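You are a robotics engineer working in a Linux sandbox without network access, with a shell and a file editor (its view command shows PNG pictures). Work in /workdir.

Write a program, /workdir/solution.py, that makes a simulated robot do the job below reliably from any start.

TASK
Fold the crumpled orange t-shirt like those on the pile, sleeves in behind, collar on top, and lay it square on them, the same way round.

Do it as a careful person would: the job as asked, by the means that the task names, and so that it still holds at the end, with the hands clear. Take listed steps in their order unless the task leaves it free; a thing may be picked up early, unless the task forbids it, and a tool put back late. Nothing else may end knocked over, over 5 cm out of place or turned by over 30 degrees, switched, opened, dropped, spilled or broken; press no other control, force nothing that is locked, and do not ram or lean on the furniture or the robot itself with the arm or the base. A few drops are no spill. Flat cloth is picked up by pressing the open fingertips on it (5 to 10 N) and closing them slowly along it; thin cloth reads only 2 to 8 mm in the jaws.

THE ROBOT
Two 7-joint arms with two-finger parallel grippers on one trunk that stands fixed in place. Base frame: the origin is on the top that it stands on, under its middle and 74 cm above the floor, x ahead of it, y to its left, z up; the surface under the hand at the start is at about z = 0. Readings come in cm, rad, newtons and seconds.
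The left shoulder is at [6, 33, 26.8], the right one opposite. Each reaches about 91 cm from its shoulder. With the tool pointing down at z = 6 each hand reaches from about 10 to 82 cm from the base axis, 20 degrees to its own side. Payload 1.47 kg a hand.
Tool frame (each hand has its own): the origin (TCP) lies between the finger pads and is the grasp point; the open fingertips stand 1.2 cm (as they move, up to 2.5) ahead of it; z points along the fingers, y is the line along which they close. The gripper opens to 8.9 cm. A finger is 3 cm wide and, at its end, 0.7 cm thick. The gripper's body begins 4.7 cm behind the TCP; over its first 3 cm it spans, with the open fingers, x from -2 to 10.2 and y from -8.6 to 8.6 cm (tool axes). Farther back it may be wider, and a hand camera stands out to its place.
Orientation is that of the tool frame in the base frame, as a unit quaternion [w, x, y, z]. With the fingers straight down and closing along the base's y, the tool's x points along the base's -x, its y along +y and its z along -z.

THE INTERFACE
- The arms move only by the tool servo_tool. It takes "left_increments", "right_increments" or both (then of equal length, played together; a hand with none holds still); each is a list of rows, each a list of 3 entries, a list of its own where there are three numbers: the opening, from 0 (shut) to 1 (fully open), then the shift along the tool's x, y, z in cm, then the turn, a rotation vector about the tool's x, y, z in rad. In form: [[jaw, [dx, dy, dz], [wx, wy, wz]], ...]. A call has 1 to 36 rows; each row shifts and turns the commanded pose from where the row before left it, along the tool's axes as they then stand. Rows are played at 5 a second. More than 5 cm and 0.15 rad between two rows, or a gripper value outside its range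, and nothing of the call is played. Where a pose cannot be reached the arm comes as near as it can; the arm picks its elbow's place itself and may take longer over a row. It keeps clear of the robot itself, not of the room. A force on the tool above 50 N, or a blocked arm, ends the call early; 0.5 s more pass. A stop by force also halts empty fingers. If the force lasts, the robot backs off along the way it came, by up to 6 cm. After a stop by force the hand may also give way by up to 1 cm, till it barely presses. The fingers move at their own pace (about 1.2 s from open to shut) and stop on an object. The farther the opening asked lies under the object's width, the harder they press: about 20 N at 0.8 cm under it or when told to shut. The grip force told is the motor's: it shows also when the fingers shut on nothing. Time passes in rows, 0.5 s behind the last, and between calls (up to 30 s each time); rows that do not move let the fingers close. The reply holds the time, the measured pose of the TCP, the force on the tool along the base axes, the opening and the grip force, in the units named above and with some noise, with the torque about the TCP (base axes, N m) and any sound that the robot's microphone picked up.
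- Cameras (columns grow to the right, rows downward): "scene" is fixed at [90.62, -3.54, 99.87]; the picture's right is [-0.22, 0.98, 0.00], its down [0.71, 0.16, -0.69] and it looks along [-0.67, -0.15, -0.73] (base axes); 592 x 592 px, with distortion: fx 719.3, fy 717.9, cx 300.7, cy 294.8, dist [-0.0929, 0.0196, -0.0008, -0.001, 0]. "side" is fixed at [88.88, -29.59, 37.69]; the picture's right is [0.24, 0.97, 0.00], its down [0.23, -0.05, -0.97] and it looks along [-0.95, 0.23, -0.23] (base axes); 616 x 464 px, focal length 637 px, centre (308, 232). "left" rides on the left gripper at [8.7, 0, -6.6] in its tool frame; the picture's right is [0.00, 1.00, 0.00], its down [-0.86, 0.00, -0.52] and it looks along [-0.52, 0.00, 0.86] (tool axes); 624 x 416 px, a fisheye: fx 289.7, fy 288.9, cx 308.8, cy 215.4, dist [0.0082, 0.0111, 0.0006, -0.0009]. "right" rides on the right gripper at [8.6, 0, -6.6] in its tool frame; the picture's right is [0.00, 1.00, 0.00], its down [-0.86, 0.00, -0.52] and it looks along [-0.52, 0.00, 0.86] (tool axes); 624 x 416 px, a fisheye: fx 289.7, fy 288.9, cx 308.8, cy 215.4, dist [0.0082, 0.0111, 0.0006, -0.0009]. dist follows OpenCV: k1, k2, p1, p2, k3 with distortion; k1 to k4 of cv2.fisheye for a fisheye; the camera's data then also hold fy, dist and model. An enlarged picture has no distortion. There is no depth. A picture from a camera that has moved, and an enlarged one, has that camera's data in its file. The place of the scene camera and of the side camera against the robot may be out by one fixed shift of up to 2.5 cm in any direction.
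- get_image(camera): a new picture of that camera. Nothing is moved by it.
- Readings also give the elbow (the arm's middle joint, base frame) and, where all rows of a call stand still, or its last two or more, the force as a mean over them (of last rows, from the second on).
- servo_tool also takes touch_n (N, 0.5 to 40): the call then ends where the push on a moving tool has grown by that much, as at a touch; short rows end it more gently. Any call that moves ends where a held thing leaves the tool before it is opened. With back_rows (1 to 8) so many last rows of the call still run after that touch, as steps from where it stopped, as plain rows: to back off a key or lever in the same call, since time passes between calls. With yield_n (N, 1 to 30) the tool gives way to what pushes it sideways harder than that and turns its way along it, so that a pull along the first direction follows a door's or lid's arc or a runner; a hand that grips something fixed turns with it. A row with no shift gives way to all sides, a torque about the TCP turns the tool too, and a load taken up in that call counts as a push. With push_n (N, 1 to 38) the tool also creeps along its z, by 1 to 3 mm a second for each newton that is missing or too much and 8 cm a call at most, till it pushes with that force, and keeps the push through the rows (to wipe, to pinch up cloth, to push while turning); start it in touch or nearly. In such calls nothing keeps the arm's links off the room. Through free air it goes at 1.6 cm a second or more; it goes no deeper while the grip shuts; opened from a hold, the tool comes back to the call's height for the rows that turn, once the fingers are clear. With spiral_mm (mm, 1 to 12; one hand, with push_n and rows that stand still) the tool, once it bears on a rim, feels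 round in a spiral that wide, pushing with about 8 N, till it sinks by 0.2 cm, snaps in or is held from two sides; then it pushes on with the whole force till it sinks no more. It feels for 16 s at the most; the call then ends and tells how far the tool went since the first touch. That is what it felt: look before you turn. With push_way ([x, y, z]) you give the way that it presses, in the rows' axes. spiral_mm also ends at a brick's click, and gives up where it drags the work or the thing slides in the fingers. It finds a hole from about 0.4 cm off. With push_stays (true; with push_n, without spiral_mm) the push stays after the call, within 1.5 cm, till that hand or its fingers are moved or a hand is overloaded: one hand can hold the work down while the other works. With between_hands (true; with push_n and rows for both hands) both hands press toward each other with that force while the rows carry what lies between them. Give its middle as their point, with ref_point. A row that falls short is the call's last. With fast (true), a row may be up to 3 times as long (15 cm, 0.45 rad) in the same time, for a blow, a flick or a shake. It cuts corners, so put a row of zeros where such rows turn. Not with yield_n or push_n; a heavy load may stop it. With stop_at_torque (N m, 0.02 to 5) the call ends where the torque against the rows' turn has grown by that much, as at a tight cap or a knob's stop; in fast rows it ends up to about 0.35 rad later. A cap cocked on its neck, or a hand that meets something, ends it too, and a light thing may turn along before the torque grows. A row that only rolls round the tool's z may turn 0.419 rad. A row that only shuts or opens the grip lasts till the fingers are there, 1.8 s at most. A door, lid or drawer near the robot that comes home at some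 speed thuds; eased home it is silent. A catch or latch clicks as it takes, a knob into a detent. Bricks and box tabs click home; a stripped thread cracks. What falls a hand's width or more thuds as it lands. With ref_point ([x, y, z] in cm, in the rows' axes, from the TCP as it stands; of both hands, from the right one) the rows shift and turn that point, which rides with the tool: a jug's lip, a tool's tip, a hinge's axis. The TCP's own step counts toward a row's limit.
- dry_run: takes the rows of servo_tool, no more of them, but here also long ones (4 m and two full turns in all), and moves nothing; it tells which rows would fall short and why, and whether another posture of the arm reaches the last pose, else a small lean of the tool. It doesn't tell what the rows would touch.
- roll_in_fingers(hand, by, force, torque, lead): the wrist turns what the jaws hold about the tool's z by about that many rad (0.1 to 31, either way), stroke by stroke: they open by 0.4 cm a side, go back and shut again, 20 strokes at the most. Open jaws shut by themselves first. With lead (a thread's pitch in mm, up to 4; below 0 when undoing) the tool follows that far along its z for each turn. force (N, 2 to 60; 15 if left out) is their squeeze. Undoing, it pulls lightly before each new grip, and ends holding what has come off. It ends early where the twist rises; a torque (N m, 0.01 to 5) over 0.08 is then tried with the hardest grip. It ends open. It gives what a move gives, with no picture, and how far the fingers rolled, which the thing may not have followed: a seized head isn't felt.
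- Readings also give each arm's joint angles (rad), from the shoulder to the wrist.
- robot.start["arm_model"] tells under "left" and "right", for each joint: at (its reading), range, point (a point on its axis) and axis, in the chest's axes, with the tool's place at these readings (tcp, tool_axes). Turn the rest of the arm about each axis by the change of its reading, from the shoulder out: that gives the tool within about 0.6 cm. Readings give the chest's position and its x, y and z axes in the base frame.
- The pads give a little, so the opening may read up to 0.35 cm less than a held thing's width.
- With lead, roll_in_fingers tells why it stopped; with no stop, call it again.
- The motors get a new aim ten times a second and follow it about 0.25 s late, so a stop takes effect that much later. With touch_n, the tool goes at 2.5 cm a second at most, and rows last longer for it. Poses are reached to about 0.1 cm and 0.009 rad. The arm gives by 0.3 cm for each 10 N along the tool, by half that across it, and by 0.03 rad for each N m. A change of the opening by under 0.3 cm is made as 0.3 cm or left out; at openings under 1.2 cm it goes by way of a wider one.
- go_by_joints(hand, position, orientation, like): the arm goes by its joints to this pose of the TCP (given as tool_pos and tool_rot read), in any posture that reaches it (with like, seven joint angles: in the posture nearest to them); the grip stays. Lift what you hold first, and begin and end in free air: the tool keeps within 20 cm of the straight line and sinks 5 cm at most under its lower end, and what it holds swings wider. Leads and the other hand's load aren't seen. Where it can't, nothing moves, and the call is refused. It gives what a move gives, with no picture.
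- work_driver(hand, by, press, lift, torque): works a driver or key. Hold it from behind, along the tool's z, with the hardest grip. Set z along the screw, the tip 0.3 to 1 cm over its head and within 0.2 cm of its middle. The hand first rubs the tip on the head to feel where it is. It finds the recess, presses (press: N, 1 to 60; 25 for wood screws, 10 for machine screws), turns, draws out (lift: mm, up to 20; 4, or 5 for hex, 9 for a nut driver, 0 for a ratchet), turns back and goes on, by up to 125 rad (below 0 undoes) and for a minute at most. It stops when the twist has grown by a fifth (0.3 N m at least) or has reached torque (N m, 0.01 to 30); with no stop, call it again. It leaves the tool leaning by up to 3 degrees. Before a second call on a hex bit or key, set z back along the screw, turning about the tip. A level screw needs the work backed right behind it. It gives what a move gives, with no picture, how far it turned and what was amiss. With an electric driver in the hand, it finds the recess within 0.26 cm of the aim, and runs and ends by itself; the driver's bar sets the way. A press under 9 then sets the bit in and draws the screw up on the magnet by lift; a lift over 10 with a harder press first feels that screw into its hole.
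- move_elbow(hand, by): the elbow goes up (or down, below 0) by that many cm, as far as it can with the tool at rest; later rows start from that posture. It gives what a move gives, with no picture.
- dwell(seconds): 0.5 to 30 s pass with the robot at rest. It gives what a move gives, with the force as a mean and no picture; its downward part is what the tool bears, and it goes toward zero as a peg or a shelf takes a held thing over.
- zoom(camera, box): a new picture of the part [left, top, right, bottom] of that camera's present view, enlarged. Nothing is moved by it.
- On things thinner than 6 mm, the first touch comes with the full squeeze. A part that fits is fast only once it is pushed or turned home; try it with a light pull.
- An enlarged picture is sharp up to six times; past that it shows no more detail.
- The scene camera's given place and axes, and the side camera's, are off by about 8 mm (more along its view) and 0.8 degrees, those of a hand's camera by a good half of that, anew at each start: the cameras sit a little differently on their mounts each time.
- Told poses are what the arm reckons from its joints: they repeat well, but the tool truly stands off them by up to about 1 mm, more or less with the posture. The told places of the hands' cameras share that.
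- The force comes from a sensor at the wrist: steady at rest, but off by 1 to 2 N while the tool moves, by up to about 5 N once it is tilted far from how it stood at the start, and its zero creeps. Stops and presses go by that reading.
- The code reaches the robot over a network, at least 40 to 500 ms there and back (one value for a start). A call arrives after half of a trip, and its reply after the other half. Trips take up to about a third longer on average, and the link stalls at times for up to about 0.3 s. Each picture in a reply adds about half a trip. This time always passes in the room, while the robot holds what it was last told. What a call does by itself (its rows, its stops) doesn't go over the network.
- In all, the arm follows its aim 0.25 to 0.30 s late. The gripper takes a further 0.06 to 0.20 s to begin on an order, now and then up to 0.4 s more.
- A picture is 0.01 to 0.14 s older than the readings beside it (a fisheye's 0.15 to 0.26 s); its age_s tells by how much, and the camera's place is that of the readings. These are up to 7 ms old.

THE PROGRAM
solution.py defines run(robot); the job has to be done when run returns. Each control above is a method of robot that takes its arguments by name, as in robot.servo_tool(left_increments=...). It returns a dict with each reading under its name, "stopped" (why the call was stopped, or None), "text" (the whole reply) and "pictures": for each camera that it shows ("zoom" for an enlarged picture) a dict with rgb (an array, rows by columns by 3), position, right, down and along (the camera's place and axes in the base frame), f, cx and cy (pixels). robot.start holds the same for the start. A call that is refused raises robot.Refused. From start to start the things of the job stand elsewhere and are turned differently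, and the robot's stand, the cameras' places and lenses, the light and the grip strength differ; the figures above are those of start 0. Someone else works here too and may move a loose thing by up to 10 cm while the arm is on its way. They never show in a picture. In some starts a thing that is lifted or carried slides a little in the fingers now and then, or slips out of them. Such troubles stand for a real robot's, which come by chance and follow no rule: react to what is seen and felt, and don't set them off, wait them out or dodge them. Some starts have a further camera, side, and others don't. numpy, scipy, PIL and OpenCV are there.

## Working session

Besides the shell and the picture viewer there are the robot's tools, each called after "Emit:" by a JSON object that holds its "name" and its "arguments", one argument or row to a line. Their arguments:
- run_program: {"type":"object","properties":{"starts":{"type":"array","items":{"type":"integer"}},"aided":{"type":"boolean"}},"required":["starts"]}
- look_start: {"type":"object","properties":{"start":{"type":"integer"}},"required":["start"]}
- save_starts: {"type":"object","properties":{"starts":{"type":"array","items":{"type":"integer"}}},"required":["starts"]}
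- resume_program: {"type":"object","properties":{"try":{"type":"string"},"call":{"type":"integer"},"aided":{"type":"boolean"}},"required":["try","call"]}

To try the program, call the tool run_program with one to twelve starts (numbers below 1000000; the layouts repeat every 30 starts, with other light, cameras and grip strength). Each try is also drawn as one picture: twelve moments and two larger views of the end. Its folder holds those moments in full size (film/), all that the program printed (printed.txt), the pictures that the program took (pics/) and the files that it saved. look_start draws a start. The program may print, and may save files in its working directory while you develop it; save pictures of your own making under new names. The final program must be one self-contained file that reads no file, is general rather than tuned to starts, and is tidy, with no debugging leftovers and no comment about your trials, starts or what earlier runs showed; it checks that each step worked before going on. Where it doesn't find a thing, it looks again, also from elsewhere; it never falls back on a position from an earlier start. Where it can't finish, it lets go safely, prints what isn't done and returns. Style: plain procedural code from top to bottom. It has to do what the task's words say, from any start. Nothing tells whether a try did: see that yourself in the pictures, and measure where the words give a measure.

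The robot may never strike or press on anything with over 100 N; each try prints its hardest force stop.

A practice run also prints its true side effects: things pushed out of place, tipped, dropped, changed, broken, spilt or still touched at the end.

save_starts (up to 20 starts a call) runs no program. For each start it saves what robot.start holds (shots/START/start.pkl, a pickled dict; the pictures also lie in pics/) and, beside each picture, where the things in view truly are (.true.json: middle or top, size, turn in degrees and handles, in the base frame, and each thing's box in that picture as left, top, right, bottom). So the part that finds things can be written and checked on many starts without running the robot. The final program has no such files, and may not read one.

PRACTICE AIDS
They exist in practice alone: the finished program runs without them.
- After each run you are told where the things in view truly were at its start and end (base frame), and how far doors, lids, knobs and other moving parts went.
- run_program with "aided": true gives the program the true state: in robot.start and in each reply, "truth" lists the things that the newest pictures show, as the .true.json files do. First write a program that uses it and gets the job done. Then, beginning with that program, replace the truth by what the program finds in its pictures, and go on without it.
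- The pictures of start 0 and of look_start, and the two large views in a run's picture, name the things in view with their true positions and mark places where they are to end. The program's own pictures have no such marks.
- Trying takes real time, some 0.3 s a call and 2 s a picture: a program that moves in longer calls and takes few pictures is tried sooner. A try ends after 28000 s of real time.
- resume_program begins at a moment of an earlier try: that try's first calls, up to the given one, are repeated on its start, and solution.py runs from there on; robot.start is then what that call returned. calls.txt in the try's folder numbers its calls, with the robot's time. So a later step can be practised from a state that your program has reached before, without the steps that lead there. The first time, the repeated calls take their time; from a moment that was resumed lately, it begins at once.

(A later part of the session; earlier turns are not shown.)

```bash
cd /workdir; cat dev/p4_steps.py
```

```text
def begin(robot):
    """Notes the robot's state and turns the hands toward the table, well back from anything ahead."""
    W.update(robot=robot, now=robot.start, walls=[-18, 200], things=np.array([[200, 0, 0, 1.0]]))
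    W.update(held=[], missed=[], turned=None, hem_holds=0, stage="open")
    W["jaw"] = {hand: min(1.0, robot.start[hand + "_finger_gap"] / FULL_OPENING) for hand in HANDS}
    learn_arms(robot.start)
    move({"left": changed(pose_of("left"), xy=(36, 16), z=33, jaw=1),
          "right": changed(pose_of("right"), xy=(36, min(-22, pose_of("right")[1])), z=33, jaw=1)}, step=9, fast=True)
    move({hand: changed(pose_of(hand), yaw=LOOK[hand][3]) for hand in HANDS}, step=14, turn=24, fast=True)


def note_things(pile, clutter):
    """Keeps the pile and the clutter in mind, as obstacles and as the bounds of the room for folding."""
    W["pile"], W["clutter"] = pile, clutter
    stack = [np.r_[pile["middle"] + a * pile["along"] + b * normal(pile["along"]), 0, pile["top"]]
             for a in (-8, 0, 8) for b in (-7, 0, 7)]
    W["things"] = np.array(stack + [np.r_[place, z, 3.5] for place in clutter for z in (4, 11)])
    y, radius = W["things"][:, 1], W["things"][:, 3] + 0.5 + 0.3 * W["things"][:, 2]
    W["span"] = (y + radius)[y < 0].max(initial=-45), (y - radius)[y > 0].min(initial=45)


def survey():
    """Finds the end of the table, the clutter and the pile. False if there is no pile to be seen."""
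    views = look()
    W["end"], W["board"] = find_table_end(views)
    W["walls"] = [-200, W["end"]] if W["board"] else [-18, 200]
    log("end", W["end"], W["board"])  #DEV
    cloth = np.any([orange(view) & seen for view, seen in views], 0) & (PLACES[..., 0] < W["end"] - 1)
    places = sorted((PLACES[part].mean(0) for part in blobs(cloth, 40)), key=lambda place: -abs(place[1]))
    for place in places + [np.array(spot, float) for spot in ((30, 38), (30, -38), (5, -58), (5, 58))]:
        pile = look_at_pile(place)
        if pile and np.linalg.norm(pile["middle"] - place) > 9:
            pile = look_at_pile(pile["middle"])
        if pile:
            note_things(dict(pile, **pile["rough"], top=pile["top"] + 1), find_clutter(views))
            return True
        go_look()
    return False


def middle_for(width):
    """The y nearest to the robot's middle at which something that wide lies clear of the pile and the clutter."""
    low, high = W["span"][0] + width / 2, W["span"][1] - width / 2
    return min(max(0, low), high) if W["pile"]["middle"][1] > 0 else max(min(0, high), low)


def out_of_bounds(place):
    """How far a place lies past where the fingers can press on the table."""
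    return max(0.0, place[0] - W["end"] + (3.0 if W["board"] else 1.0))


def draw_out(cloth, corners):
    """Lifts the shirt by its most jutting corner so that it hangs free, and lays it out lengthwise."""
    x, high = min(W["end"] - 15, 37), min(W["span"][1] - 5, 17)
    spots = [(6 * share - 0.8 * np.linalg.norm(tip - cloth["middle"]), tip + 3.2 * inward, inward)
             for tip, inward, share in corners] + [(0, cloth["middle"], np.array([1.0, 0]))]
    tries = []
    for cost, place, inward in spots:
        for hand, start, end in (("right", high, -38), ("left", -28, high)):
            for k, turn in enumerate((0, 45, -45, 90)):
                grip = grip_round(place, heading(bearing(inward) + turn), 5)
                stations = [[*(place + 4 * unit([x - place[0], 0])), 13, 0, 0, 0], [x, start, 56, 0, 0, 0],
                            [x - 1, (start + end) / 2, 28, 0, 0, 0], [x - 2, end, 2, 0, 0, 0]]
                tries.append((4 * cost + 0.2 * k + 2 * (hand == "left"), {hand: grip}, {hand: stations}))
    chosen = best_plan(tries)
    if chosen:
        if pinch(chosen) and carry(chosen, 0, 2):
            log("hanging", truth_now())  #DEV
            carry(chosen, 2)
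        W["held"] = [pose_of(hand)[:2] for hand in chosen["grips"]]
        let_go(dict.fromkeys(chosen["grips"], (0, 0)))
    return chosen is not None


def level_stations(path, width, turn=0.0):
    """Stations for two level hands `width` apart, whose middle follows a path of (x, y, z, turn, wanted lean x)."""
    return {hand: [[*((x, y) + SIDE[hand] * width / 2 * heading(90 + angle)), z, turn + angle, lean, 0]
                   for x, y, z, angle, lean in path] for hand in HANDS}


def lifting_try(cost, grips, top):
    """A try at lifting the cloth by two grips, which turn about their middle till they are level at the top."""
    left, right = (grips[hand]["end"] for hand in HANDS)
    turn, width = (90 - bearing(left - right) + 180) % 360 - 180, 0.96 * np.linalg.norm(left - right) - 1
    path = [(*((left + right) / 2 * (1 - share) + share * np.array(top[:2])), height * top[2], (turned - 1) * turn, lean)
            for share, turned, height, lean in ((0.12, 0.08, 0.25, 0), (0.55, 0.55, 0.65, 0), (1, 1, 1, -15))]
    return cost + max(abs(turn) - 100, 0) / 8, grips, level_stations(path, width, turn)


def hang_up(chosen):
    """Lifts the cloth and draws the hands apart until it is taut. Gives their distance, or None without a hold."""
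    if not (pinch(chosen) and carry(chosen, 0)):
        let_go(dict.fromkeys(HANDS, (0, 0)))
        return None
    step = np.array([0, (54 - pose_of("left")[1] + pose_of("right")[1]) / 2, 0, 0, 0, 0, 0])
    if not W["slipped"] and step[1] > 0:
        move({hand: pose_of(hand) + SIDE[hand] * step for hand in HANDS}, step=0.5, touch_n=2.5)
    log("stretched", pose_of("left")[1] - pose_of("right")[1], truth_now())  #DEV
    return pose_of("left")[1] - pose_of("right")[1]


def lay_down(routes, wipe=(0, 0), **pace):
    move(routes, **pace)
    W["held"] = [pose_of(hand)[:2] for hand in HANDS]
    let_go(dict.fromkeys(HANDS, wipe))


def lay_short(width):
    """Lays down what hangs between the hands so that its lower part lies flat, and all of it within reach."""
    y = middle_for(width + 4)
    near = max(16, 6 + np.sqrt(max(20 ** 2 - max(33 - abs(y) - width / 2, 0) ** 2, 0)))
    far = min(W["end"] - (4.5 if W["board"] else 1), near + 33)
    path = [(far, y, 35, 0, -15), (near + 3, y, 38 - far + near, 0, 0), (near, y, 2, 0, 10)]
    lay_down(plan_on(level_stations(path, width - 1.2))["routes"])


def hang_by_corners(corners):
    """Hangs the shirt by a corner that was held last and the one that hung lowest, and lays it down again."""
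    held = np.linspace(W["held"][0], W["held"][-1], 30)
    away = [np.linalg.norm(held - tip, axis=1).min() for tip, _, _ in corners]
    tries = []
    for i, (a, a_inward, a_share) in enumerate(corners):
        for k, (b, b_inward, b_share) in enumerate(corners):
            apart = np.linalg.norm(a - b)
            worth = max(away[i], away[k]) - min(away[i], away[k]) / 2 + 0.15 * apart - 40 * (a_share + b_share)
            top = (min(W["end"] - 6, 46), middle_for(apart + 4), 47)
            for turn in (0, 45, -45) if apart > 18 else ():
                way = heading(bearing(a - b) + 90 + turn)
                grips = {"left": grip_round(a + 2.6 * a_inward, way, 4.5), "right": grip_round(b + 2.6 * b_inward, way, 4.5)}
                tries.append(lifting_try(abs(turn) / 60 - worth, grips, top))
    chosen = best_plan(tries)
    width = chosen and hang_up(chosen)
    if width:
        lay_short(width)
    return chosen is not None


def hem_grips(cloth, left, right, opening, height=0.0, margin=0.5):
    """Ways to pinch a hem just inside its two corners, square to it or aslant, as (cost, grips)."""
    along, grips = way_into(cloth, left, right), {}
    for hand, corner in zip(HANDS, (left, right)):
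        out = SIDE[hand] * unit(left - right)
        inside = corner + 4 * along - 4 * out
        place = inside + (min(edge_along(cloth["depth"], inside, out), 6) - 1.9) * out
        edge = place - min(edge_along(cloth["depth"], place, -along), 7) * along
        farther = out_of_bounds(edge + margin * along) / max(-along[0], 0.2)
        if value_at(cloth["depth"], [inside])[0] < 0.3 or farther > 3.5:
            return []
        grips[hand] = grip_at(edge, along, opening, height, margin + farther)
    inward = np.sign(normal(along) @ (right - left))
    return [(slant / 30, {hand: swivelled(grips[hand], SIDE[hand] * inward * slant) for hand in HANDS})
            for slant in (0, 30, 55)]


def long_path():
    """The path of the hem's middle that lays the whole shirt out toward the robot."""
    top = np.array([W["end"] - 2.5 if W["board"] else W["end"] + 4, middle_for(SLEEVE_SPAN)])
    top[0] = min(top[0], 58)
    hem = np.array([max(top[0] - 44, P["hem x"]), 0.3 * top[1]])
    angle = bearing(top - hem)
    return [(*top, 43, angle, -15), (*(0.38 * top + 0.62 * hem), 17.5, angle, 0), (*hem, 2, angle, 0)]


def print_shows():
    """Whether the hands' cameras see the print on the part of the shirt that lies on the table already."""
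    ahead = (PLACES[..., 0] > pose_of("left")[0]) & (np.abs(PLACES[..., 1]) < 16)
    views = [top_view(take_picture(hand), 0.5) for hand in HANDS]
    for view, seen in views: keep("face", show(view * seen[..., None])[100:350, 175:465])  #DEV
    areas = [(white_holes(view, orange(view) & seen) & ahead).sum() * CELL ** 2 for view, seen in views]
    log("face", areas, truth_now())  #DEV
    return max(areas) > 15


def turn_about(width, way):
    """Puts the hem down sideways, so that the hands can change corners. False if there is no room for that.

    `way` is the x of the direction in which the shirt lay from its hem when it was gripped, as the hands stand now."""
    x, plans = min(W["end"] - (7 if W["board"] else 4), 49) - width / 2, []
    for sign, y in ((1, 2), (-1, -6)):
        turn = -90 * sign * np.sign(way)
        path = [(x + 4, 0, 40, 0, 0), (x + 2, y - 7 * sign, 47, turn / 2, 0), (x, y - 13 * sign, 40, turn, 0),
                (x, y - 12 * sign, 14, turn, 0), (x, y, 2, turn, 0)]
        plans.append(dict(plan_on(level_stations(path, width - 1.2)), sign=sign))
    chosen = min(plans, key=lambda each: each["cost"] - 0.5 * each["sign"])
    if chosen["room"] > 0.3:
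        lay_down(chosen["routes"])
        out, ahead = unit(W["held"][1] - W["held"][0]), np.array([0, chosen["sign"]])
        W["turned"] = (W["held"][1] + 2 * out + ahead, W["held"][0] - 2 * out + ahead)
    return chosen["room"] > 0.3


def hang_by_hem(cloth, pairs):
    """Hangs the shirt by the corners of its hem and lays it out flat, if that brings its back on top.

    Each pair is (cost, the left hand's corner, the right hand's corner)."""
    path = long_path()
    top = (min(path[0][0], W["end"] - 1), path[0][1], 50)
    chosen = best_plan([lifting_try(cost + more, grips, top) for cost, left, right in pairs
                        for more, grips in hem_grips(cloth, left, right, P["hem"])])
    width = chosen and hang_up(chosen)
    if width and (W["slipped"] or abs(width - 32) > 3.5):
        lay_short(width)
    elif width:
        W["hem_holds"] += 1
        routes = plan_on(level_stations(path, width - 0.6))["routes"]
        move({hand: routes[hand][:2] for hand in HANDS}, step=4)
        left, right = (chosen["grips"][hand] for hand in HANDS)
        if not (print_shows() and turn_about(width, -left["way"] @ normal(left["end"] - right["end"]))):
            lay_down({hand: routes[hand][2:] for hand in HANDS}, step=3)
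    return chosen is not None


def hem_pairs(cloth, hems):
    """The ways to take the likely hems; those that should bring the shirt's back on top cost less."""
    pairs = []
    for misfit, a, b in hems:
        for left, right in ((a, b), (b, a)):
            flips = way_into(cloth, a, b) @ normal(left - right) > 0
            wrong = cloth["print"] > 70 and not flips or cloth["print"] < 45 and cloth["area"] > 1000 and flips
            pairs.append((4 * misfit + 4 * wrong, left, right))
    return pairs


def open_further(cloth, corners, hems):
    """Takes the next step toward a shirt that lies flat on its front."""
    turned, W["turned"] = W["turned"], None
    if turned and hang_by_hem(cloth, [(0, *turned)]):
        return
    if W["hem_holds"] < 4 and hang_by_hem(cloth, hem_pairs(cloth, hems)):
        return
    W["hem_holds"] = 0
    corners = [corner for corner in corners if not out_of_bounds(corner[0] + 2 * corner[1])]
    if not W["held"] or box_of(cloth["mask"])["length"] < 32 or not hang_by_corners(corners):
        draw_out(cloth, corners)


def fold(holds, line, way, drop, wipe, lift=0.0):
    """Folds the cloth over a line, given by a place on it and the way across it, by one of the holds (cost, grips).

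    With a lift, the hands first rise that far, which draws the rest of the cloth along toward them."""
    tries = []
    for cost, grips in holds:
        stations = {}
        for hand, grip in grips.items():
            reach, start = (line - grip["end"]) @ way, grip["end"] - P["slide"] * lift * way
            stations[hand] = [[*(start + ahead * reach * way), 0.6 * drop + up * reach, 0, *(ahead / 2 * P["lean"] * way)]
                              for ahead, up in ((0.25, 0.55), (0.9, 0.8), (1.6, 0.55))]
            stations[hand].append([*(start + (2 * reach - 0.4 * drop) * way), drop, 0, *(P["lean"] * way)])
            if lift:
                stations[hand][0] = [*grip["end"], lift, 0, 0, 0]
        tries.append((cost, grips, stations))
    chosen = best_plan(tries)
    if chosen:
        if pinch(chosen):
            carry(chosen, 0, step=3)
        let_go(dict.fromkeys(HANDS, wipe * way))
    return chosen is not None


def fold_side(cloth, shirt, sign, at_hem, at_collar):
    """Folds one side in with its sleeve, over a line that lies so far from the middle at the hem and at the collar."""
    along, across = shirt["along"], sign * normal(shirt["along"])
    points = PLACES[cloth["mask"]]
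    tip = points[np.argmax(points @ (across + 0.1 * along))]
    sleeve = tip - 4 * across - 0.8 * along
    hem = shirt["hem"] + (shirt["half"] - 4) * across + 4 * along
    hem = hem - (edge_along(cloth["depth"], hem, -along) - 2.0) * along
    grips = [grip_at(place + edge_along(cloth["depth"], place, across) * across, -across, opening)
             for place, opening in ((sleeve, P["sleeve"]), (hem, P["corner"]))]
    holds = [(0, dict(zip(hands, grips))) for hands in (HANDS[::sign], HANDS[::-sign])]
    return fold(holds, shirt["hem"] + at_hem * across, -sign * normal(unit(shirt["length"] * along + (at_collar - at_hem) * across)), P["drop"], P["wipe"])


def first_fold(cloth, shirt):
    """How far from the middle the left side's fold runs at the hem and at the collar; None unless it is neat."""
    across, along = normal(shirt["along"]), shirt["along"]
    shirt["hem"] = shirt["hem"] + (extent(cloth, shirt["hem"], along) - shirt["length"]) * along
    shirt["hem"] = shirt["hem"] - (np.median(side_edges(cloth, shirt, -1, BODY_ROWS)) - shirt["half"]) * across
    rows = np.arange(3, shirt["length"] - 5, 2)
    edges = side_edges(cloth, shirt, 1, rows)
    line = np.polyfit(rows, edges, 1)
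    ends = np.polyval(line, [0, shirt["length"]])
    log("  first fold", ends.round(1), edges.round(1).tolist(), side_edges(cloth, shirt, -1, BODY_ROWS).round(1).tolist())  #DEV
    straight = np.abs(np.polyval(line, rows) - edges).max() < 1.3 * P["lax"]
    return ends if straight and np.abs(ends - STRIP / 2 - 0.3).max() < 2.5 * P["lax"] else None


def fold_in_half(cloth, strip):
    """Folds the strip's collar half onto its hem half."""
    way = -strip["along"]
    end, out = strip["middle"] - strip["length"] / 2 * way, strip["width"] / 2 * normal(way) * np.sign(way[0])
    holds = [(P["half cost"][k], grips) for k, (_, grips) in enumerate(hem_grips(cloth, end + out, end - out, P["half"], 0.3, P["half margin"]))]
    return fold(holds, end + P["collar half"] * way, way, P["half drop"], P["half wipe"], P["lift"])


def stroke_collar(packet):
    """Strokes the folded shirt toward its collar, which rolls out an end that lies turned back."""
    along, options = packet["along"], {}
    fold_at = packet["middle"] - packet["length"] / 2 * along
    for hand in HANDS:
        options[hand] = []
        for yaw in bearing(along) % 180 + np.array([-180, 0, 180, 360]):
            down = np.r_[fold_at + P["stroke from"] * along, P["stroke z"] - 1.25, yaw, 0, 0, 1]
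            out = changed(down, xy=fold_at + P["stroke to"] * along)
            route = [changed((pose_of(hand) + down) / 2, z=28), raised(down, 9), down, out, raised(out, 9)]
            options[hand].append((route, leeway(FREE, LEANING, FIXED, (0, 0, 0, 0, 10, 0, 0), LEANING), 0))
    plans = [dict(choose({hand: options[hand], other: aside_routes(other, 5)}), hand=hand) for hand, other in (HANDS, HANDS[::-1])]
    chosen = min(plans, key=lambda each: each["cost"])
    log("  plan stroke %.1f" % chosen["room"], chosen["explain"])  #DEV
    hand, routes = chosen["hand"], chosen["routes"]
    if chosen["room"] > 0.3 and move({each: routes[each][:2] for each in HANDS}, step=9, turn=18, fast=True):
        move({hand: routes[hand][2]}, step=2.5)
        move({hand: routes[hand][3]}, step=1.5)
        move({hand: routes[hand][4]})


def moving_tries(cloth, packet, fold_at, along, level):
    """Tries at taking the folded shirt by its sides, near the collar, and laying it on a level with its fold at a place."""
    back, free, tries = -packet["along"], P["free"], []
    start = packet["middle"] + (edge_along(cloth["depth"], packet["middle"], back) - free) * back
    least = (bearing(along) - bearing(packet["along"]) + 180) % 360 - 180
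    end, last = fold_at + free * along, bearing(along * np.sign(along[0]))
    for turn in (least, least - 360 * np.sign(least))[:1 + (abs(least) > 120)]:
        first, high = last - turn, level + free + 8
        outward = {hand: SIDE[hand] * heading(90 + first) for hand in HANDS}
        grips = {hand: grip_at(start + edge_along(cloth["depth"], start, out) * out, -out, P["scoop"], 1.5, P["scoop margin"])
                 for hand, out in outward.items()}
        left, right = (grips[hand]["end"] - 0.6 * grips[hand]["way"] for hand in HANDS)
        middle, width = (left + right) / 2, np.linalg.norm(left - right) + P["taut"]
        hang, over = middle + 0.5 * free * back, fold_at - P["over"] * along
        path = [(*(middle + 0.1 * free * back), 0.55 * free, first, 0), (*hang, high - 3, first + 0.1 * turn, 0),
                (32, 0.75 * hang[1] + 0.25 * over[1], high, first + 0.7 * turn, 0), (*over, high - 2, last, 0),
                (*over, level + free + 1, last, 0), (*(end - 0.85 * free * along), level + 2 + 0.8 * free, last, 0),
                (*(end - 0.4 * free * along), level + 2.5 + 0.45 * free, last, 0), (*end, level + 3, last, 0)]
        stations = level_stations(path, width, -first)
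        for hand in HANDS:
            for station, (_, _, _, angle, _) in zip(stations[hand], path):
                station[4:] = 18 * SIDE[hand] * heading(90 + angle) + P["hang lean"] * heading(bearing(back) + angle - first)
        tries.append((abs(turn) / 180, grips, stations))
    return tries


def put_on_pile(cloth, packet):
    """Lays the folded shirt on the pile and strokes its sides out. False if it can't be taken."""
    pile = W["pile"]
    fold_at = pile["middle"] - pile["length"] / 2 * pile["along"]
    chosen = best_plan(moving_tries(cloth, packet, fold_at, pile["along"], pile["top"]))
    if chosen is None:
        return False
    if pinch(chosen, stacked=True) and carry(chosen, 0, 4, step=4):
        log("over pile", truth_now())  #DEV
        if carry(chosen, 4, step=2.5):
            move({hand: raised(pose_of(hand), -2) for hand in HANDS}, step=0.5, touch_n=2)
            log("on pile", truth_now())  #DEV
    out = unit((pose_of("left") - pose_of("right"))[:2])
    let_go({hand: P["packet wipe"] * SIDE[hand] * out for hand in HANDS})
    return True


def place_in_reach(pile):
    """Where a pile that lies beside one arm has to be for the other arm to reach it too; None if it does already."""
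    x, y = pile["middle"]
    return None if abs(y) < 46 and x > 24 else np.array([max(x, min(31, W["end"] - 25)), np.clip(y, -P["pile y"], P["pile y"])])


def push_pile(goal, axis):
    """Pushes the pile by its lowest shirt, with two open fingers, till it stands level with a goal and square to it."""
    pile = W["pile"]
    hand, other = HANDS if pile["middle"][1] > 0 else HANDS[::-1]
    way = max((heading(bearing(goal["along"]) + turn) for turn in (0, 90, 180, 270)),
              key=lambda each: each[axis] * (goal["middle"] - pile["middle"])[axis])
    shift = (goal["middle"] - pile["middle"]) @ way * way
    if shift @ way < 1.5:
        return True
    touch = pile["middle"] - (1.7 + pile["length" if abs(way @ pile["along"]) > 0.7 else "width"] / 2) * way
    touch[1] += 1.5 * SIDE[hand] * (axis == 0)  # leaves the wrist more room beside its own shoulder
    options, tilt = [], np.zeros((1, 7, 7))
    tilt[0, 1:, 4:6] = 4 * way
    for yaw in bearing(way) % 180 + np.array([-180, 0, 180, 360]):
        down = np.r_[touch - 2.5 * way, 0.3, yaw, -P["push lean"] * way, 0.9]
        clear = changed(down, xy=touch + shift - 2 * way)
        route = [changed((pose_of(hand) + down) / 2, z=28), raised(down, 14), down, changed(down, xy=touch),
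                 changed(down, xy=touch + shift), clear, raised(clear, 13)]
        options.append((route, np.concatenate([leeway(FREE, LEANING, *[FIXED] * 4, LEANING), tilt]),
                        abs(yaw - pose_of(hand)[3]) / 200))
    note_things(dict(pile, top=-9), W["clutter"])
    chosen = choose({hand: options, other: aside_routes(other, 7)})
    log("  plan slide %.1f" % chosen["room"], chosen["explain"], chosen["routes"][hand][2].round())  #DEV
    routes = chosen["routes"]
    pushed = chosen["room"] > 0 and move({each: routes[each][:2] for each in HANDS}, step=9, turn=18, fast=True)
    if pushed:
        move({hand: raised(routes[hand][2], 6)})
        move({hand: raised(routes[hand][2], -2)}, step=0.5, touch_n=3)
        height = pose_of(hand)[2] + 0.4
        pushed = height < 1.2 and move({hand: [changed(pose, z=height) for pose in routes[hand][2:5]]}, step=1.2)
        move({hand: pose_of(hand) + routes[hand][5:] - routes[hand][4]})
    note_things(dict(pile, middle=pile["middle"] + pushed * shift), W["clutter"])
    return pushed


def find_pile_again():
    """Measures the pile anew where it was last. False if it isn't there."""
    pile = look_at_pile(W["pile"]["middle"])
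    if pile:
        note_things(pile, W["clutter"])
    return pile is not None


def slide_pile(goal, axes):
    """Slides the pile to a place, first along one of the base's axes and then along the other."""
    for axis in axes:
        for _ in range(3):
            pushed = push_pile(goal, axis)
            find_pile_again()
            if pushed:
                break


def put_away(cloth, packet):
    """Lays the folded shirt on the pile; a pile out of one arm's reach is slid nearer first, and back afterwards."""
    if P.get("pile look", 1):  #DEV
      find_pile_again()
    home, near = W["pile"], place_in_reach(W["pile"])
    if near is not None:
        slide_pile(dict(home, middle=near), (0, 1))
    go_look()
    put_on_pile(cloth, packet)
    go_look()
    look_at_pile(W["pile"]["middle"])
    if near is not None:
        slide_pile(home, (1, 0))


def fits(box, width, length):
    return abs(box["width"] - width) < 2.2 * P["lax"] and abs(box["length"] - length) < 2.2 * P["lax"] and box["fill"] > 0.85


def next_step(cloth):
    """Checks what the last step has left, and takes the step that follows from it. True once the shirt is put away."""
    stage, shirt = W["stage"], W.get("shirt")
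    box = box_of(cloth["mask"], shirt and shirt["along"])
    if stage == "halved" and box["length"] < 30:
        stroke_collar(dict(box, along=-box["along"]))
        W["stage"] = "stroked"
        return False
    if stage == "stroked" and (fits(box, FOLDED[0], FOLDED[1] - 2) or P.get("force") and box["length"] < 30):
        put_away(cloth, dict(box, along=-box["along"]))
        return True
    if stage in ("both sides", "halved") and fits(box, FOLDED[0], shirt["length"]) and fold_in_half(cloth, box):
        W["stage"] = "halved"
        return False
    ends = first_fold(cloth, shirt) if stage in ("one side", "both sides") and box["width"] > 28 else None
    if ends is not None:
        at_hem, at_collar = np.clip(STRIP + 0.6 - ends, STRIP / 2 - 0.7, STRIP / 2 + 1)
        if fold_side(cloth, shirt, -1, at_hem, at_collar):
            W["stage"] = "both sides"
            return False
    if stage != "open" and P.get("strict", 1) and cloth["area"] < 1340:  #DEV
        return True  #DEV
    corners = find_corners(cloth)
    hems = [hem for hem in find_hems(cloth, corners) if hem[0] < 2.5]
    log("  hems", [(round(m, 1), a.round().tolist(), b.round().tolist()) for m, a, b in find_hems(cloth, corners)[:2]], "corners", [(t.round().tolist(), round(s, 2)) for t, _, s in corners])  #DEV
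    W["stage"] = "open"
    W["shirt"] = measure_flat(cloth, *hems[0][1:]) if hems and (cloth["print"] < 6 or P.get("any face")) else None
    if W["shirt"] and fold_side(cloth, W["shirt"], 1, STRIP / 2, STRIP / 2):
        W.update(stage="one side", held=[], hem_holds=0)
    else:
        open_further(cloth, corners, hems)
    return False


def run(robot):
    if not dev_setup(robot):  #DEV
      begin(Counting(robot))
      if not survey():
        print("Not done: the pile of folded shirts was not found.")
        return
    for _ in range(P["steps"]):
        views = look()
        cloth = find_cloth(views)
        dev_look(views, cloth)  #DEV
        if cloth and next_step(cloth):
            break
    if P.get("end look", 1):  #DEV
      go_look()
      dev_end()  #DEV
```

```bash
cd /workdir; cat dev/p1_motion.py; cat dev/p0_dev.py
```

```text
import numpy as np
import cv2
from scipy import ndimage
from scipy.spatial import cKDTree
from scipy.spatial.transform import Rotation as Rot

# A pose is [x, y, z, yaw, lean x, lean y, jaw] in cm and degrees; x, y and z are those of the shut
# fingertips. With no lean the fingers point straight down; the lean is the way that the wrist tips
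# over. Yaw is not wrapped.
HANDS = ("left", "right")
SIDE = {"left": 1, "right": -1}
FINGERTIPS = np.array([0, 0, 2.45])  # in the tool frame, with the jaws half shut or more
FULL_OPENING = 8.9
FINGERS_DOWN = np.diag([-1.0, 1.0, -1.0])
# Balls that cover an arm which stands straight up: link, place from the shoulder, radius.
ARM_BALLS = np.array([
    (0, 0, 0, -24, 6), (0, 0, 0, -18, 4.8), (0, 0, 0, -12, 4.8), (1, 0, -1, -5, 5), (1, 0, -2, 0, 5),
    (2, 0, 8, 0, 5), (2, 0, 8, 8, 5), (2, 0, 2, 13, 5), (3, 0, 0, 19, 5), (3, 3, -4, 25, 5),
    (3, 5.2, -5, 29.3, 5), (4, 5.2, 5, 29.3, 5), (4, 2, 7, 35, 5), (4, -2.5, 7, 40, 4.5),
    (4, -2.5, 0, 42, 4.8), (5, -2.5, -1, 49, 4.6), (5, -2.5, -5, 56, 4), (5, -2.5, -6.5, 63.6, 4.2),
    (6, -2.5, 1, 63.6, 4.6), (6, -10.1, 0, 62, 4.6), (6, -10.1, 0, 68, 4.4)])
# Balls that cover a gripper, in the tool frame: place, shift along y when fully open, radius.
HAND_BALLS = np.array([
    (0, 0, -14, 0, 4.5), (0, 2.5, -9, 0, 4), (0, -2.5, -9, 0, 4), (-4.5, 0, -9, 0, 2.6), (5, 0, -10, 0, 2),
    (8.7, 0, -7.5, 0, 2.4), (0, 3, -4, 3.8, 1.8), (0, -3, -4, -3.8, 1.8), (0, 0.5, 0, 4.4, 1.5),
    (0, -0.5, 0, -4.4, 1.5)])
RADII = np.r_[ARM_BALLS[:, 4], HAND_BALLS[:, 4]]
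MAST = np.array([(0, 0, 1, 4.8), (1, 0, 9, 4), (-5, 0, 9, 3.5)] + [(-0.1 * z, 0, z, 2.5) for z in range(14, 95, 4)])
ROOM = 3.0  # cm that a route should leave to all obstacles

W = {}  # what is known at present: the robot, its last readings, the room


def learn_arms(start):
    """Works out each arm's joint axes in the posture where all joints read zero."""
    W["arm"] = {}
    for hand in HANDS:
        model = start["arm_model"][hand]
        axes = np.array(model["axis"], float)
        arm = {"axes": axes / np.linalg.norm(axes, axis=1, keepdims=True), "range": np.array(model["range"]),
               "points": np.array(model["point"]) + start["chest position"]}
        turns, shifts = link_frames(arm, -np.array(model["at"])[None])
        turns, shifts = turns[0], shifts[0]
        arm["points"] = np.einsum("kij,kj->ki", turns[:7], arm["points"]) + shifts[:7]
        arm["axes"] = np.einsum("kij,kj->ki", turns[:7], arm["axes"])
        arm["tcp"] = turns[7] @ (np.array(model["tcp"]) + start["chest position"]) + shifts[7]
        arm["tool"] = turns[7] @ np.array(model["tool_axes"]).T
        arm["tips"] = arm["tcp"] + arm["tool"] @ FINGERTIPS
        W["arm"][hand] = arm


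def link_frames(arm, q):
    """The turn and shift of every link for each row of joint angles."""
    turns, shifts = [np.tile(np.eye(3), (len(q), 1, 1))], [np.zeros((len(q), 3))]
    for k in range(7):
        cross = np.cross(np.eye(3), arm["axes"][k])
        angle = q[:, k, None, None]
        turn = np.eye(3) + np.sin(angle) * cross + (1 - np.cos(angle)) * (cross @ cross)
        shifts.append(shifts[-1] + np.einsum("nij,nj->ni", turns[-1], arm["points"][k] - turn @ arm["points"][k]))
        turns.append(turns[-1] @ turn)
    return np.stack(turns, 1), np.stack(shifts, 1)


def orientation(poses):
    poses = np.atleast_2d(poses)
    lean = np.radians(np.c_[-poses[:, 5], poses[:, 4], np.zeros(len(poses))])
    return Rot.from_rotvec(lean) * Rot.from_euler("z", poses[:, 3], degrees=True) * Rot.from_matrix(FINGERS_DOWN)


def tool_turn(hand):
    return Rot.from_quat(np.roll(W["now"][hand + "_tool_rot"], -1))


def joints(hand):
    return np.array(W["now"][hand + "_joint angles"], float)


def foot(hand):
    return W["arm"][hand]["points"][0, :2]


def pose_of(hand):
    """The measured pose, with the yaw counted on as far as the last joint is wound."""
    turn = tool_turn(hand)
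    place = W["now"][hand + "_tool_pos"] + turn.apply(FINGERTIPS)
    up = turn.apply([0, 0, -1])
    lean = up[:2] / max(np.hypot(*up[:2]), 1e-9) * np.degrees(np.arccos(np.clip(up[2], -1, 1)))
    across = Rot.from_rotvec(np.radians([lean[1], -lean[0], 0])).apply(turn.apply([0, 1, 0]))
    yaw = np.degrees(np.arctan2(-across[0], across[1]))
    reach = place[:2] + 27 * up[:2] - foot(hand)
    wound = np.degrees(np.arctan2(reach[1], reach[0]) + SIDE[hand] * joints(hand)[6]) + 180
    return np.r_[place, yaw + 360 * round((wound - yaw) / 360), lean, W["jaw"][hand]]


def follow(hand, q, paths):
    """Joint angles along each path as the servo picks them, and how far it misses each pose."""
    arm, q = W["arm"][hand], np.tile(q, (len(paths), 1))
    aims = orientation(paths.reshape(-1, 7)).as_matrix().reshape(*paths.shape[:2], 3, 3)
    turns, shifts = link_frames(arm, q)
    tips = turns[:, 7] @ arm["tips"] + shifts[:, 7]
    angles, misses = [], []
    for k in range(paths.shape[1]):
        for _ in range(2):
            axes = np.einsum("nkij,kj->nki", turns[:, :7], arm["axes"])
            points = np.einsum("nkij,kj->nki", turns[:, :7], arm["points"]) + shifts[:, :7]
            twist = Rot.from_matrix(aims[:, k] @ (turns[:, 7] @ arm["tool"]).transpose(0, 2, 1)).as_rotvec()
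            error = np.c_[(paths[:, k, :3] - tips) / 100, twist]
            jacobian = np.concatenate([np.cross(axes, tips[:, None] - points) / 100, axes], 2)
            gram = jacobian.transpose(0, 2, 1) @ jacobian + 1e-4 * np.eye(6)
            q = q + np.clip(jacobian @ np.linalg.solve(gram, error[..., None]), -0.5, 0.5)[..., 0]
            turns, shifts = link_frames(arm, q)
            tips = turns[:, 7] @ arm["tips"] + shifts[:, 7]
        angles.append(q)
        misses.append(np.linalg.norm(paths[:, k, :3] - tips, axis=1))
    return np.stack(angles, 1), np.stack(misses, 1)


def balls(hand, q, jaw):
    """The centres of the balls that cover arm and gripper, for each row of joint angles."""
    arm = W["arm"][hand]
    turns, shifts = link_frames(arm, q)
    link = np.r_[ARM_BALLS[:, 0], np.full(len(HAND_BALLS), 7)].astype(int)
    local = HAND_BALLS[:, :3] + jaw[:, None, None] * np.outer(HAND_BALLS[:, 3], [0, 1, 0])
    rest = np.concatenate([np.tile(ARM_BALLS[:, 1:4] + arm["points"][0], (len(q), 1, 1)),
                           local @ arm["tool"].T + arm["tcp"]], 1)
    return np.einsum("nkij,nkj->nki", turns[:, link], rest) + shifts[:, link]


def gaps(a, a_radii, b, b_radii):
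    """The least gap between two sets of balls."""
    squares = (a * a).sum(-1)[..., :, None] + (b * b).sum(-1)[..., None, :] - 2 * a @ np.swapaxes(b, -1, -2)
    return (np.sqrt(np.maximum(squares, 0)) - a_radii[:, None] - b_radii).min((-1, -2))


def room_for(hand, paths):
    """The balls at each pose of each path, and the room in cm that is left there to each limit and obstacle."""
    q, miss = follow(hand, joints(hand), paths)
    c = balls(hand, q.reshape(-1, 7), paths[..., 6].ravel()).reshape(*q.shape[:2], -1, 3)
    low, high = W["arm"][hand]["range"].T
    return c, np.stack([
        5 - 5 * miss,
        75 - np.linalg.norm(c[..., 19, :] - W["arm"][hand]["points"][0], axis=-1),
        25 * np.minimum(q - low, high - q).min(-1),
        np.minimum(gaps(c[..., 16:, :], RADII[16:], c[..., :8, :], RADII[:8]) - 1.3,
                   gaps(c[..., 21:, :], RADII[21:], c[..., 8:15, :], RADII[8:15])),
        gaps(c[..., 5:, :], RADII[5:], MAST[:, :3], MAST[:, 3]),
        np.minimum(c[..., 0] - RADII - W["walls"][0], W["walls"][1] - c[..., 0] - RADII + 1).min(-1),
        2 * (c[..., 5:-2, 2] - RADII[5:-2]).min(-1),
        gaps(c[..., 5:-2, :], RADII[5:-2], W["things"][:, :3], W["things"][:, 3]) + 2], -1)


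def spread(hand, routes, counts):
    """Fills in the poses between the corners of each route, from where the hand stands."""
    corners = np.concatenate([np.tile(pose_of(hand), (len(routes), 1, 1)), routes], 1)
    return np.concatenate([a[:, None] + (b - a)[:, None] * (np.arange(1, n + 1) / n)[:, None]
                           for a, b, n in zip(corners.transpose(1, 0, 2), routes.transpose(1, 0, 2), counts)], 1)


def leg_rows(routes, step, turn):
    """How many rows each leg of the routes takes at so many cm and degrees a row."""
    counts = 1
    for hand, options in routes.items():
        legs = np.diff(np.concatenate([np.tile(pose_of(hand), (len(options), 1, 1)), options], 1), axis=1)
        need = np.maximum(np.linalg.norm(legs[..., :3], axis=-1) / step, np.linalg.norm(legs[..., 3:6], axis=-1) / turn)
        counts = np.maximum(counts, np.ceil(need.max(0)).astype(int))
    return counts


def leeway(*spans):
    """Ways in which a route may be bent: one for each entry, of each corner, that has a span."""
    spans = np.array(spans, float)
    return np.array([np.where(np.arange(spans.size) == k, spans.ravel(), 0).reshape(spans.shape)
                     for k in np.flatnonzero(spans)]).reshape(-1, *spans.shape)


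def lack(rooms):
    return np.maximum(ROOM - rooms, 0).reshape(len(rooms), -1)


def bend(routes, ways, counts):
    """Bends both hands' routes, as little as it takes, till they leave room. Gives routes, room and their cost."""
    split = len(ways["left"])
    amounts, best = np.zeros(split + len(ways["right"])), None
    for attempt in range(9):
        bent, c, rooms = {}, {}, {}
        for hand, own in zip(HANDS, (amounts[:split], amounts[split:])):
            nudges = own + 0.05 * np.eye(len(own) + 1, len(own), -1)
            bent[hand] = routes[hand] + np.tensordot(nudges, ways[hand], 1)
            c[hand], rooms[hand] = room_for(hand, spread(hand, bent[hand], counts))
        lefts = np.r_[0:split + 1, np.zeros(len(amounts) - split, int)]
        rights = np.r_[np.zeros(split + 1, int), 1:len(amounts) - split + 1]
        apart = gaps(c["left"][lefts], RADII, c["right"][rights], RADII)[..., None] - 0.5
        both = np.concatenate([rooms["left"][lefts], rooms["right"][rights], apart], -1)
        room = both[0].min()
        cost = 2 * max(ROOM - room, 0) + 0.1 * amounts @ amounts
        if best is None or cost < best[2]:
            best = {hand: bent[hand][0] for hand in HANDS}, room, cost
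            W["explain"] = "it%d bend %.1f " % (attempt, amounts @ amounts) + " ".join("%s%s %.1f@%d" % ("LR="[k // 8], "reach stretch joints self mast walls table things".split()[k % 8] if k < 16 else "", both[0, :, k].min(), np.searchsorted(np.cumsum(counts), both[0, :, k].argmin() + 1)) for k in range(17) if both[0, :, k].min() < 2.2)  #DEV
        if room > ROOM - 0.7 or not len(amounts) or room < -25 + 4 * min(attempt, 5):
            break
        lacks = lack(both)
        slopes = (lacks[1:] - lacks[0]) / 0.05
        step = np.linalg.solve(slopes @ slopes.T + 0.6 * np.eye(len(amounts)), slopes @ lacks[0] + 0.2 * amounts)
        amounts = amounts - step / max(1, np.abs(step).max() / 0.8)
    return best


def choose(options):
    """Picks and bends a route for each hand, out of its list of (route, ways to bend it, cost)."""
    routes = {hand: np.array([option[0] for option in options[hand]], float) for hand in HANDS}
    counts = leg_rows(routes, 7, 30)
    c, costs = {}, {}
    for hand in HANDS:
        c[hand], rooms = room_for(hand, spread(hand, routes[hand], counts))
        costs[hand] = lack(rooms).max(1) + [option[2] for option in options[hand]]
    crowding = np.array([lack(gaps(each, RADII, c["right"], RADII)).max(1) for each in c["left"]])
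    totals, best = np.add.outer(costs["left"], costs["right"]) + 0.7 * crowding, None
    for k in np.argsort(totals, axis=None)[:3]:
        picks = {hand: options[hand][i] for hand, i in zip(HANDS, np.unravel_index(k, totals.shape))}
        picked = {hand: np.array(picks[hand][0], float) for hand in HANDS}
        bent, room, cost = bend(picked, {hand: picks[hand][1] for hand in HANDS},
                                leg_rows({hand: picked[hand][None] for hand in HANDS}, 7, 30))
        cost += sum(picks[hand][2] for hand in HANDS)
        if best is None or cost < best["cost"]:
            best = {"routes": bent, "room": room, "cost": cost}
            best["explain"] = W["explain"]  #DEV
        if best["room"] > ROOM - 1.2:
            break
    return best


def move(routes, step=4.6, turn=8.0, rows=1, **options):
    """Plays the hands' routes together, at least `rows` rows to a leg. False if the robot stopped short.

    Where cloth slips out of a hand, that is noted and the routes are played to their end."""
    routes = {hand: np.array(route, float).reshape(1, -1, 7) for hand, route in routes.items()}
    counts = np.maximum(leg_rows(routes, step, turn), rows)
    paths = {hand: spread(hand, route, counts)[0] for hand, route in routes.items()}
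    longest = 3 if options.get("fast") else 1
    done = 0
    while done < counts.sum():
        parts, increments = {hand: path[done:done + 36] for hand, path in paths.items()}, {}
        for hand, part in parts.items():
            turns = Rot.concatenate([tool_turn(hand), orientation(part)])
            places = np.vstack([pose_of(hand)[:3], part[:, :3]]) - turns.apply(FINGERTIPS)
            shifts = turns[:-1].inv().apply(np.diff(places, axis=0))
            twists = (turns[:-1].inv() * turns[1:]).as_rotvec()
            shifts[0] *= min(1, 4.95 * longest / max(np.linalg.norm(shifts[0]), 1e-9))
            twists[0] *= min(1, 0.149 * longest / max(np.linalg.norm(twists[0]), 1e-9))
            increments[hand + "_increments"] = [[float(np.clip(jaw, 0, 1)), s.tolist(), t.tolist()]
                                                for jaw, s, t in zip(part[:, 6], shifts, twists)]
        W["now"] = W["robot"].servo_tool(**increments, **options)
        why = W["now"]["stopped"]
        off = sum(np.linalg.norm(part[:, :3] - pose_of(hand)[:3], axis=1) for hand, part in parts.items())
        last = int(np.argmin(off)) if why else len(off) - 1
        W["jaw"].update({hand: float(part[last, 6]) for hand, part in parts.items()})
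        note_reply(paths)  #DEV
        if why and "left the tool" in why:
            W["slipped"] = True
        elif why or (off[last] > 2.5 and "push_n" not in options):
            return False
        done += last + 1
    return True


def changed(pose, **parts):
    """A copy of the pose with some of xy, z, yaw, lean and jaw replaced."""
    pose = np.array(pose, float)
    for name, where in (("xy", slice(0, 2)), ("z", 2), ("yaw", 3), ("lean", slice(4, 6)), ("jaw", 6)):
        if name in parts:
            pose[where] = parts[name]
    return pose


def heading(degrees):
    return np.array([np.cos(np.radians(degrees)), np.sin(np.radians(degrees))])


def bearing(vector):
    return np.degrees(np.arctan2(vector[1], vector[0]))


def unit(vector):
    return np.asarray(vector, float) / max(np.linalg.norm(vector), 1e-9)


def normal(vector):
    return np.array([-vector[1], vector[0]])
import time as _time
_T0 = _time.time()
P = {"margin": 0.5, "closing": 3, "release": 0.45, "sleeve": 4.2, "hem": 3.4, "half": 3.2, "packet": 3.0, "lean": 25, "bend": 0.3, "drop": 2.0,
     "slack": 3.0, "wipe": 2.5, "flat": 0.8, "lax": 1.4, "over": 1.0, "lay lean": 0, "steps": 14, "hem x": 11.0, "corner": 2.8, "taper": 1.2,
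     "collar first": 1, "collar half": 26, "half margin": 0.6, "half drop": 3.5, "half wipe": 2.5, "packet margin": 0.5, "packet wipe": 3,
     "half cost": [8, 4, 0], "packet cost": [2, 0.5, 0], "inset": 2.0, "push lean": 12, "slide": 0.58, "lift": 20, "taut": 0.3, "pile y": 43,
     "floor": 0.1, "stroke from": 10, "stroke to": 23, "stroke z": 1.8, "free": 15.8, "scoop": 4.6, "scoop margin": -0.6, "hang lean": 20}
VARIANTS = {}
def log(*a):
    with open("log.txt", "a") as f:
        print("[%5.1f %4.0f]" % (W["now"]["time"], _time.time() - _T0), *a, file=f)
def note_reply(paths=None):
    n = W["now"]
    log("   ", *["%s %s g%.2f F%s" % (h[0], np.round(pose_of(h)[:6], 1).tolist(), n[h + "_finger_gap"], n[h + "_ft_force"]) for h in (paths or HANDS)])
    for l in n["text"].split("\n"):
        if "reach" in l or "stopp" in l or "sound" in l or "heard" in l:
            log("    !!", l[:150])
def truth():
    for t in W.get("truth") or []:
        if t["name"] == "orange t-shirt":
            return {k: t.get(k) for k in ("own_corners", "neck", "top_z", "lies_open", "centre")}
def truth_now():
    if not W["robot"].start.get("truth") or not P.get("peek", 1):
        return ""
    take_picture("scene")
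    return truth()
def keep(name, image):
    W["kept"] = W.get("kept", 0) + 1
    cv2.imwrite("v%02d_%s.png" % (W["kept"], name), image[:, :, ::-1] if image.ndim == 3 else image)
def show(view, near=None):
    im = np.ascontiguousarray((np.clip(view, 0, 1.3) * 190).astype(np.uint8))
    if near is None:
        return im
    r, c = ((near - MAP_FROM) / CELL).astype(int) + 100
    return cv2.resize(np.pad(im, ((100, 100), (100, 100), (0, 0)))[r - 80:r + 80, c - 80:c + 80], (250, 250), interpolation=cv2.INTER_CUBIC)
def dev_look(views, cloth):
    import pickle
    im = show((views[0][0] + views[1][0]) / 2)[100:350, 165:455].copy()
    box = box_of(cloth["mask"]) if cloth else {}
    if cloth:
        cv2.putText(im, "a%d p%d %.1fx%.1f f%.2f" % (cloth["area"], cloth["print"], box["width"], box["length"], box["fill"]), (3, 244), 0, 0.45, (0, 0, 200), 1)
    keep(W["stage"].replace(" ", "_"), im)
    log("LOOK", W["kept"], W["stage"].replace(" ", "_"), "area %d print %d call %d" % (cloth["area"] if cloth else 0, cloth["print"] if cloth else 0, W["robot"].calls), {k: np.round(v, 2).tolist() for k, v in box.items()}, truth())
    pickle.dump(dict({k: v for k, v in W.items() if k not in ("robot", "now", "truth")}, call=W["robot"].calls), open("state%02d.pkl" % W["kept"], "wb"), protocol=2)
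def dev_end():
    if P.get("end look", 1):
        views = [top_view(take_picture(hand), 0.5) for hand in HANDS]
        dev_look(views, find_cloth(views))
class Counting:
    def __init__(s, robot, calls=0):
        s.robot, s.calls, s.start, s.Refused = robot, calls, robot.start, robot.Refused
    def __getattr__(s, name):
        def call(**k):
            r = getattr(s.robot, name)(**k)
            s.calls += 1
            return r
        return call
STATE = None
def dev_setup(robot):
    import pickle, base64
    if STATE:
        W.update(pickle.loads(base64.b64decode(STATE)))
        W.update(robot=Counting(robot, W.get("call", 0)), now=robot.start, kept=0)
        P.update(RESUME)
        if "by time" in P:
            P.update(P["by time"][min(P["by time"], key=lambda t: abs(t - robot.start["time"]))])
            log("P", {k: v for k, v in P.items() if k != "by time"})
        return True
    p = np.array(robot.start["left_tool_pos"] + robot.start["right_tool_pos"])
    W["sid"] = int(np.argmin(np.linalg.norm(np.array(IDS) - p, axis=1)))
    P.update(VARIANTS.get(W["sid"], {}))
IDS = [[38.83, 5.23, 32.39, 40.5, -36.6, 28.96], [46.22, 2.26, 30.47, 34.26, -31.12, 35.69], [38.93, 4.39, 30.16, 45.87, -43.17, 28.98], [46.25, -1.87, 35.98, 42.48, -34.94, 30.66], [38.79, -5.26, 29.04, 41.56, -47.56, 34.35], [38.46, -7.33, 33.71, 40.67, -44.2, 28.57], [39.06, -2.67, 35.45, 37.1, -43.67, 30.26], [49.11, 1.58, 31.29, 42.64, -45.25, 32.78], [53.83, -2.22, 26.16, 42.32, -48.48, 32.9], [38.71, -5.88, 31.0, 37.78, -51.77, 35.28], [48.85, 3.41, 26.74, 44.14, -46.5, 28.18], [31.95, -2.87, 36.68, 40.65, -49.55, 29.57], [38.54, -6.91, 34.78, 41.8, -48.52, 27.9], [41.72, 20.03, 31.31, 36.69, -13.68, 36.27], [36.5, 14.16, 36.08, 42.66, -17.89, 27.89], [35.49, 16.52, 33.05, 36.28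, -14.76, 32.55], [46.66, 20.85, 26.18, 42.69, -17.97, 27.01], [46.27, -1.86, 35.39, 34.18, -45.37, 34.69], [46.24, -2.01, 32.89, 40.37, -51.8, 31.95], [38.88, -4.73, 29.6, 41.49, -48.83, 29.57], [46.3, -1.92, 28.72, 31.49, -46.46, 28.82], [39.01, 3.44, 31.14, 36.56, -28.33, 35.58], [45.57, -8.14, 25.97, 33.25, -51.33, 36.75], [38.94, 4.31, 32.47, 45.03, -36.76, 27.5], [42.98, 17.11, 29.65, 44.12, -13.74, 27.5], [31.79, -3.89, 36.65, 38.27, -51.37, 35.12], [40.07, 23.19, 33.9, 41.42, -20.65, 31.22], [46.26, 2.81, 35.17, 38.05, -37.48, 30.49], [46.17, 3.2, 26.36, 33.98, -31.4, 35.17], [42.58, 18.07, 30.44, 37.66, -10.65, 36.11]]
```

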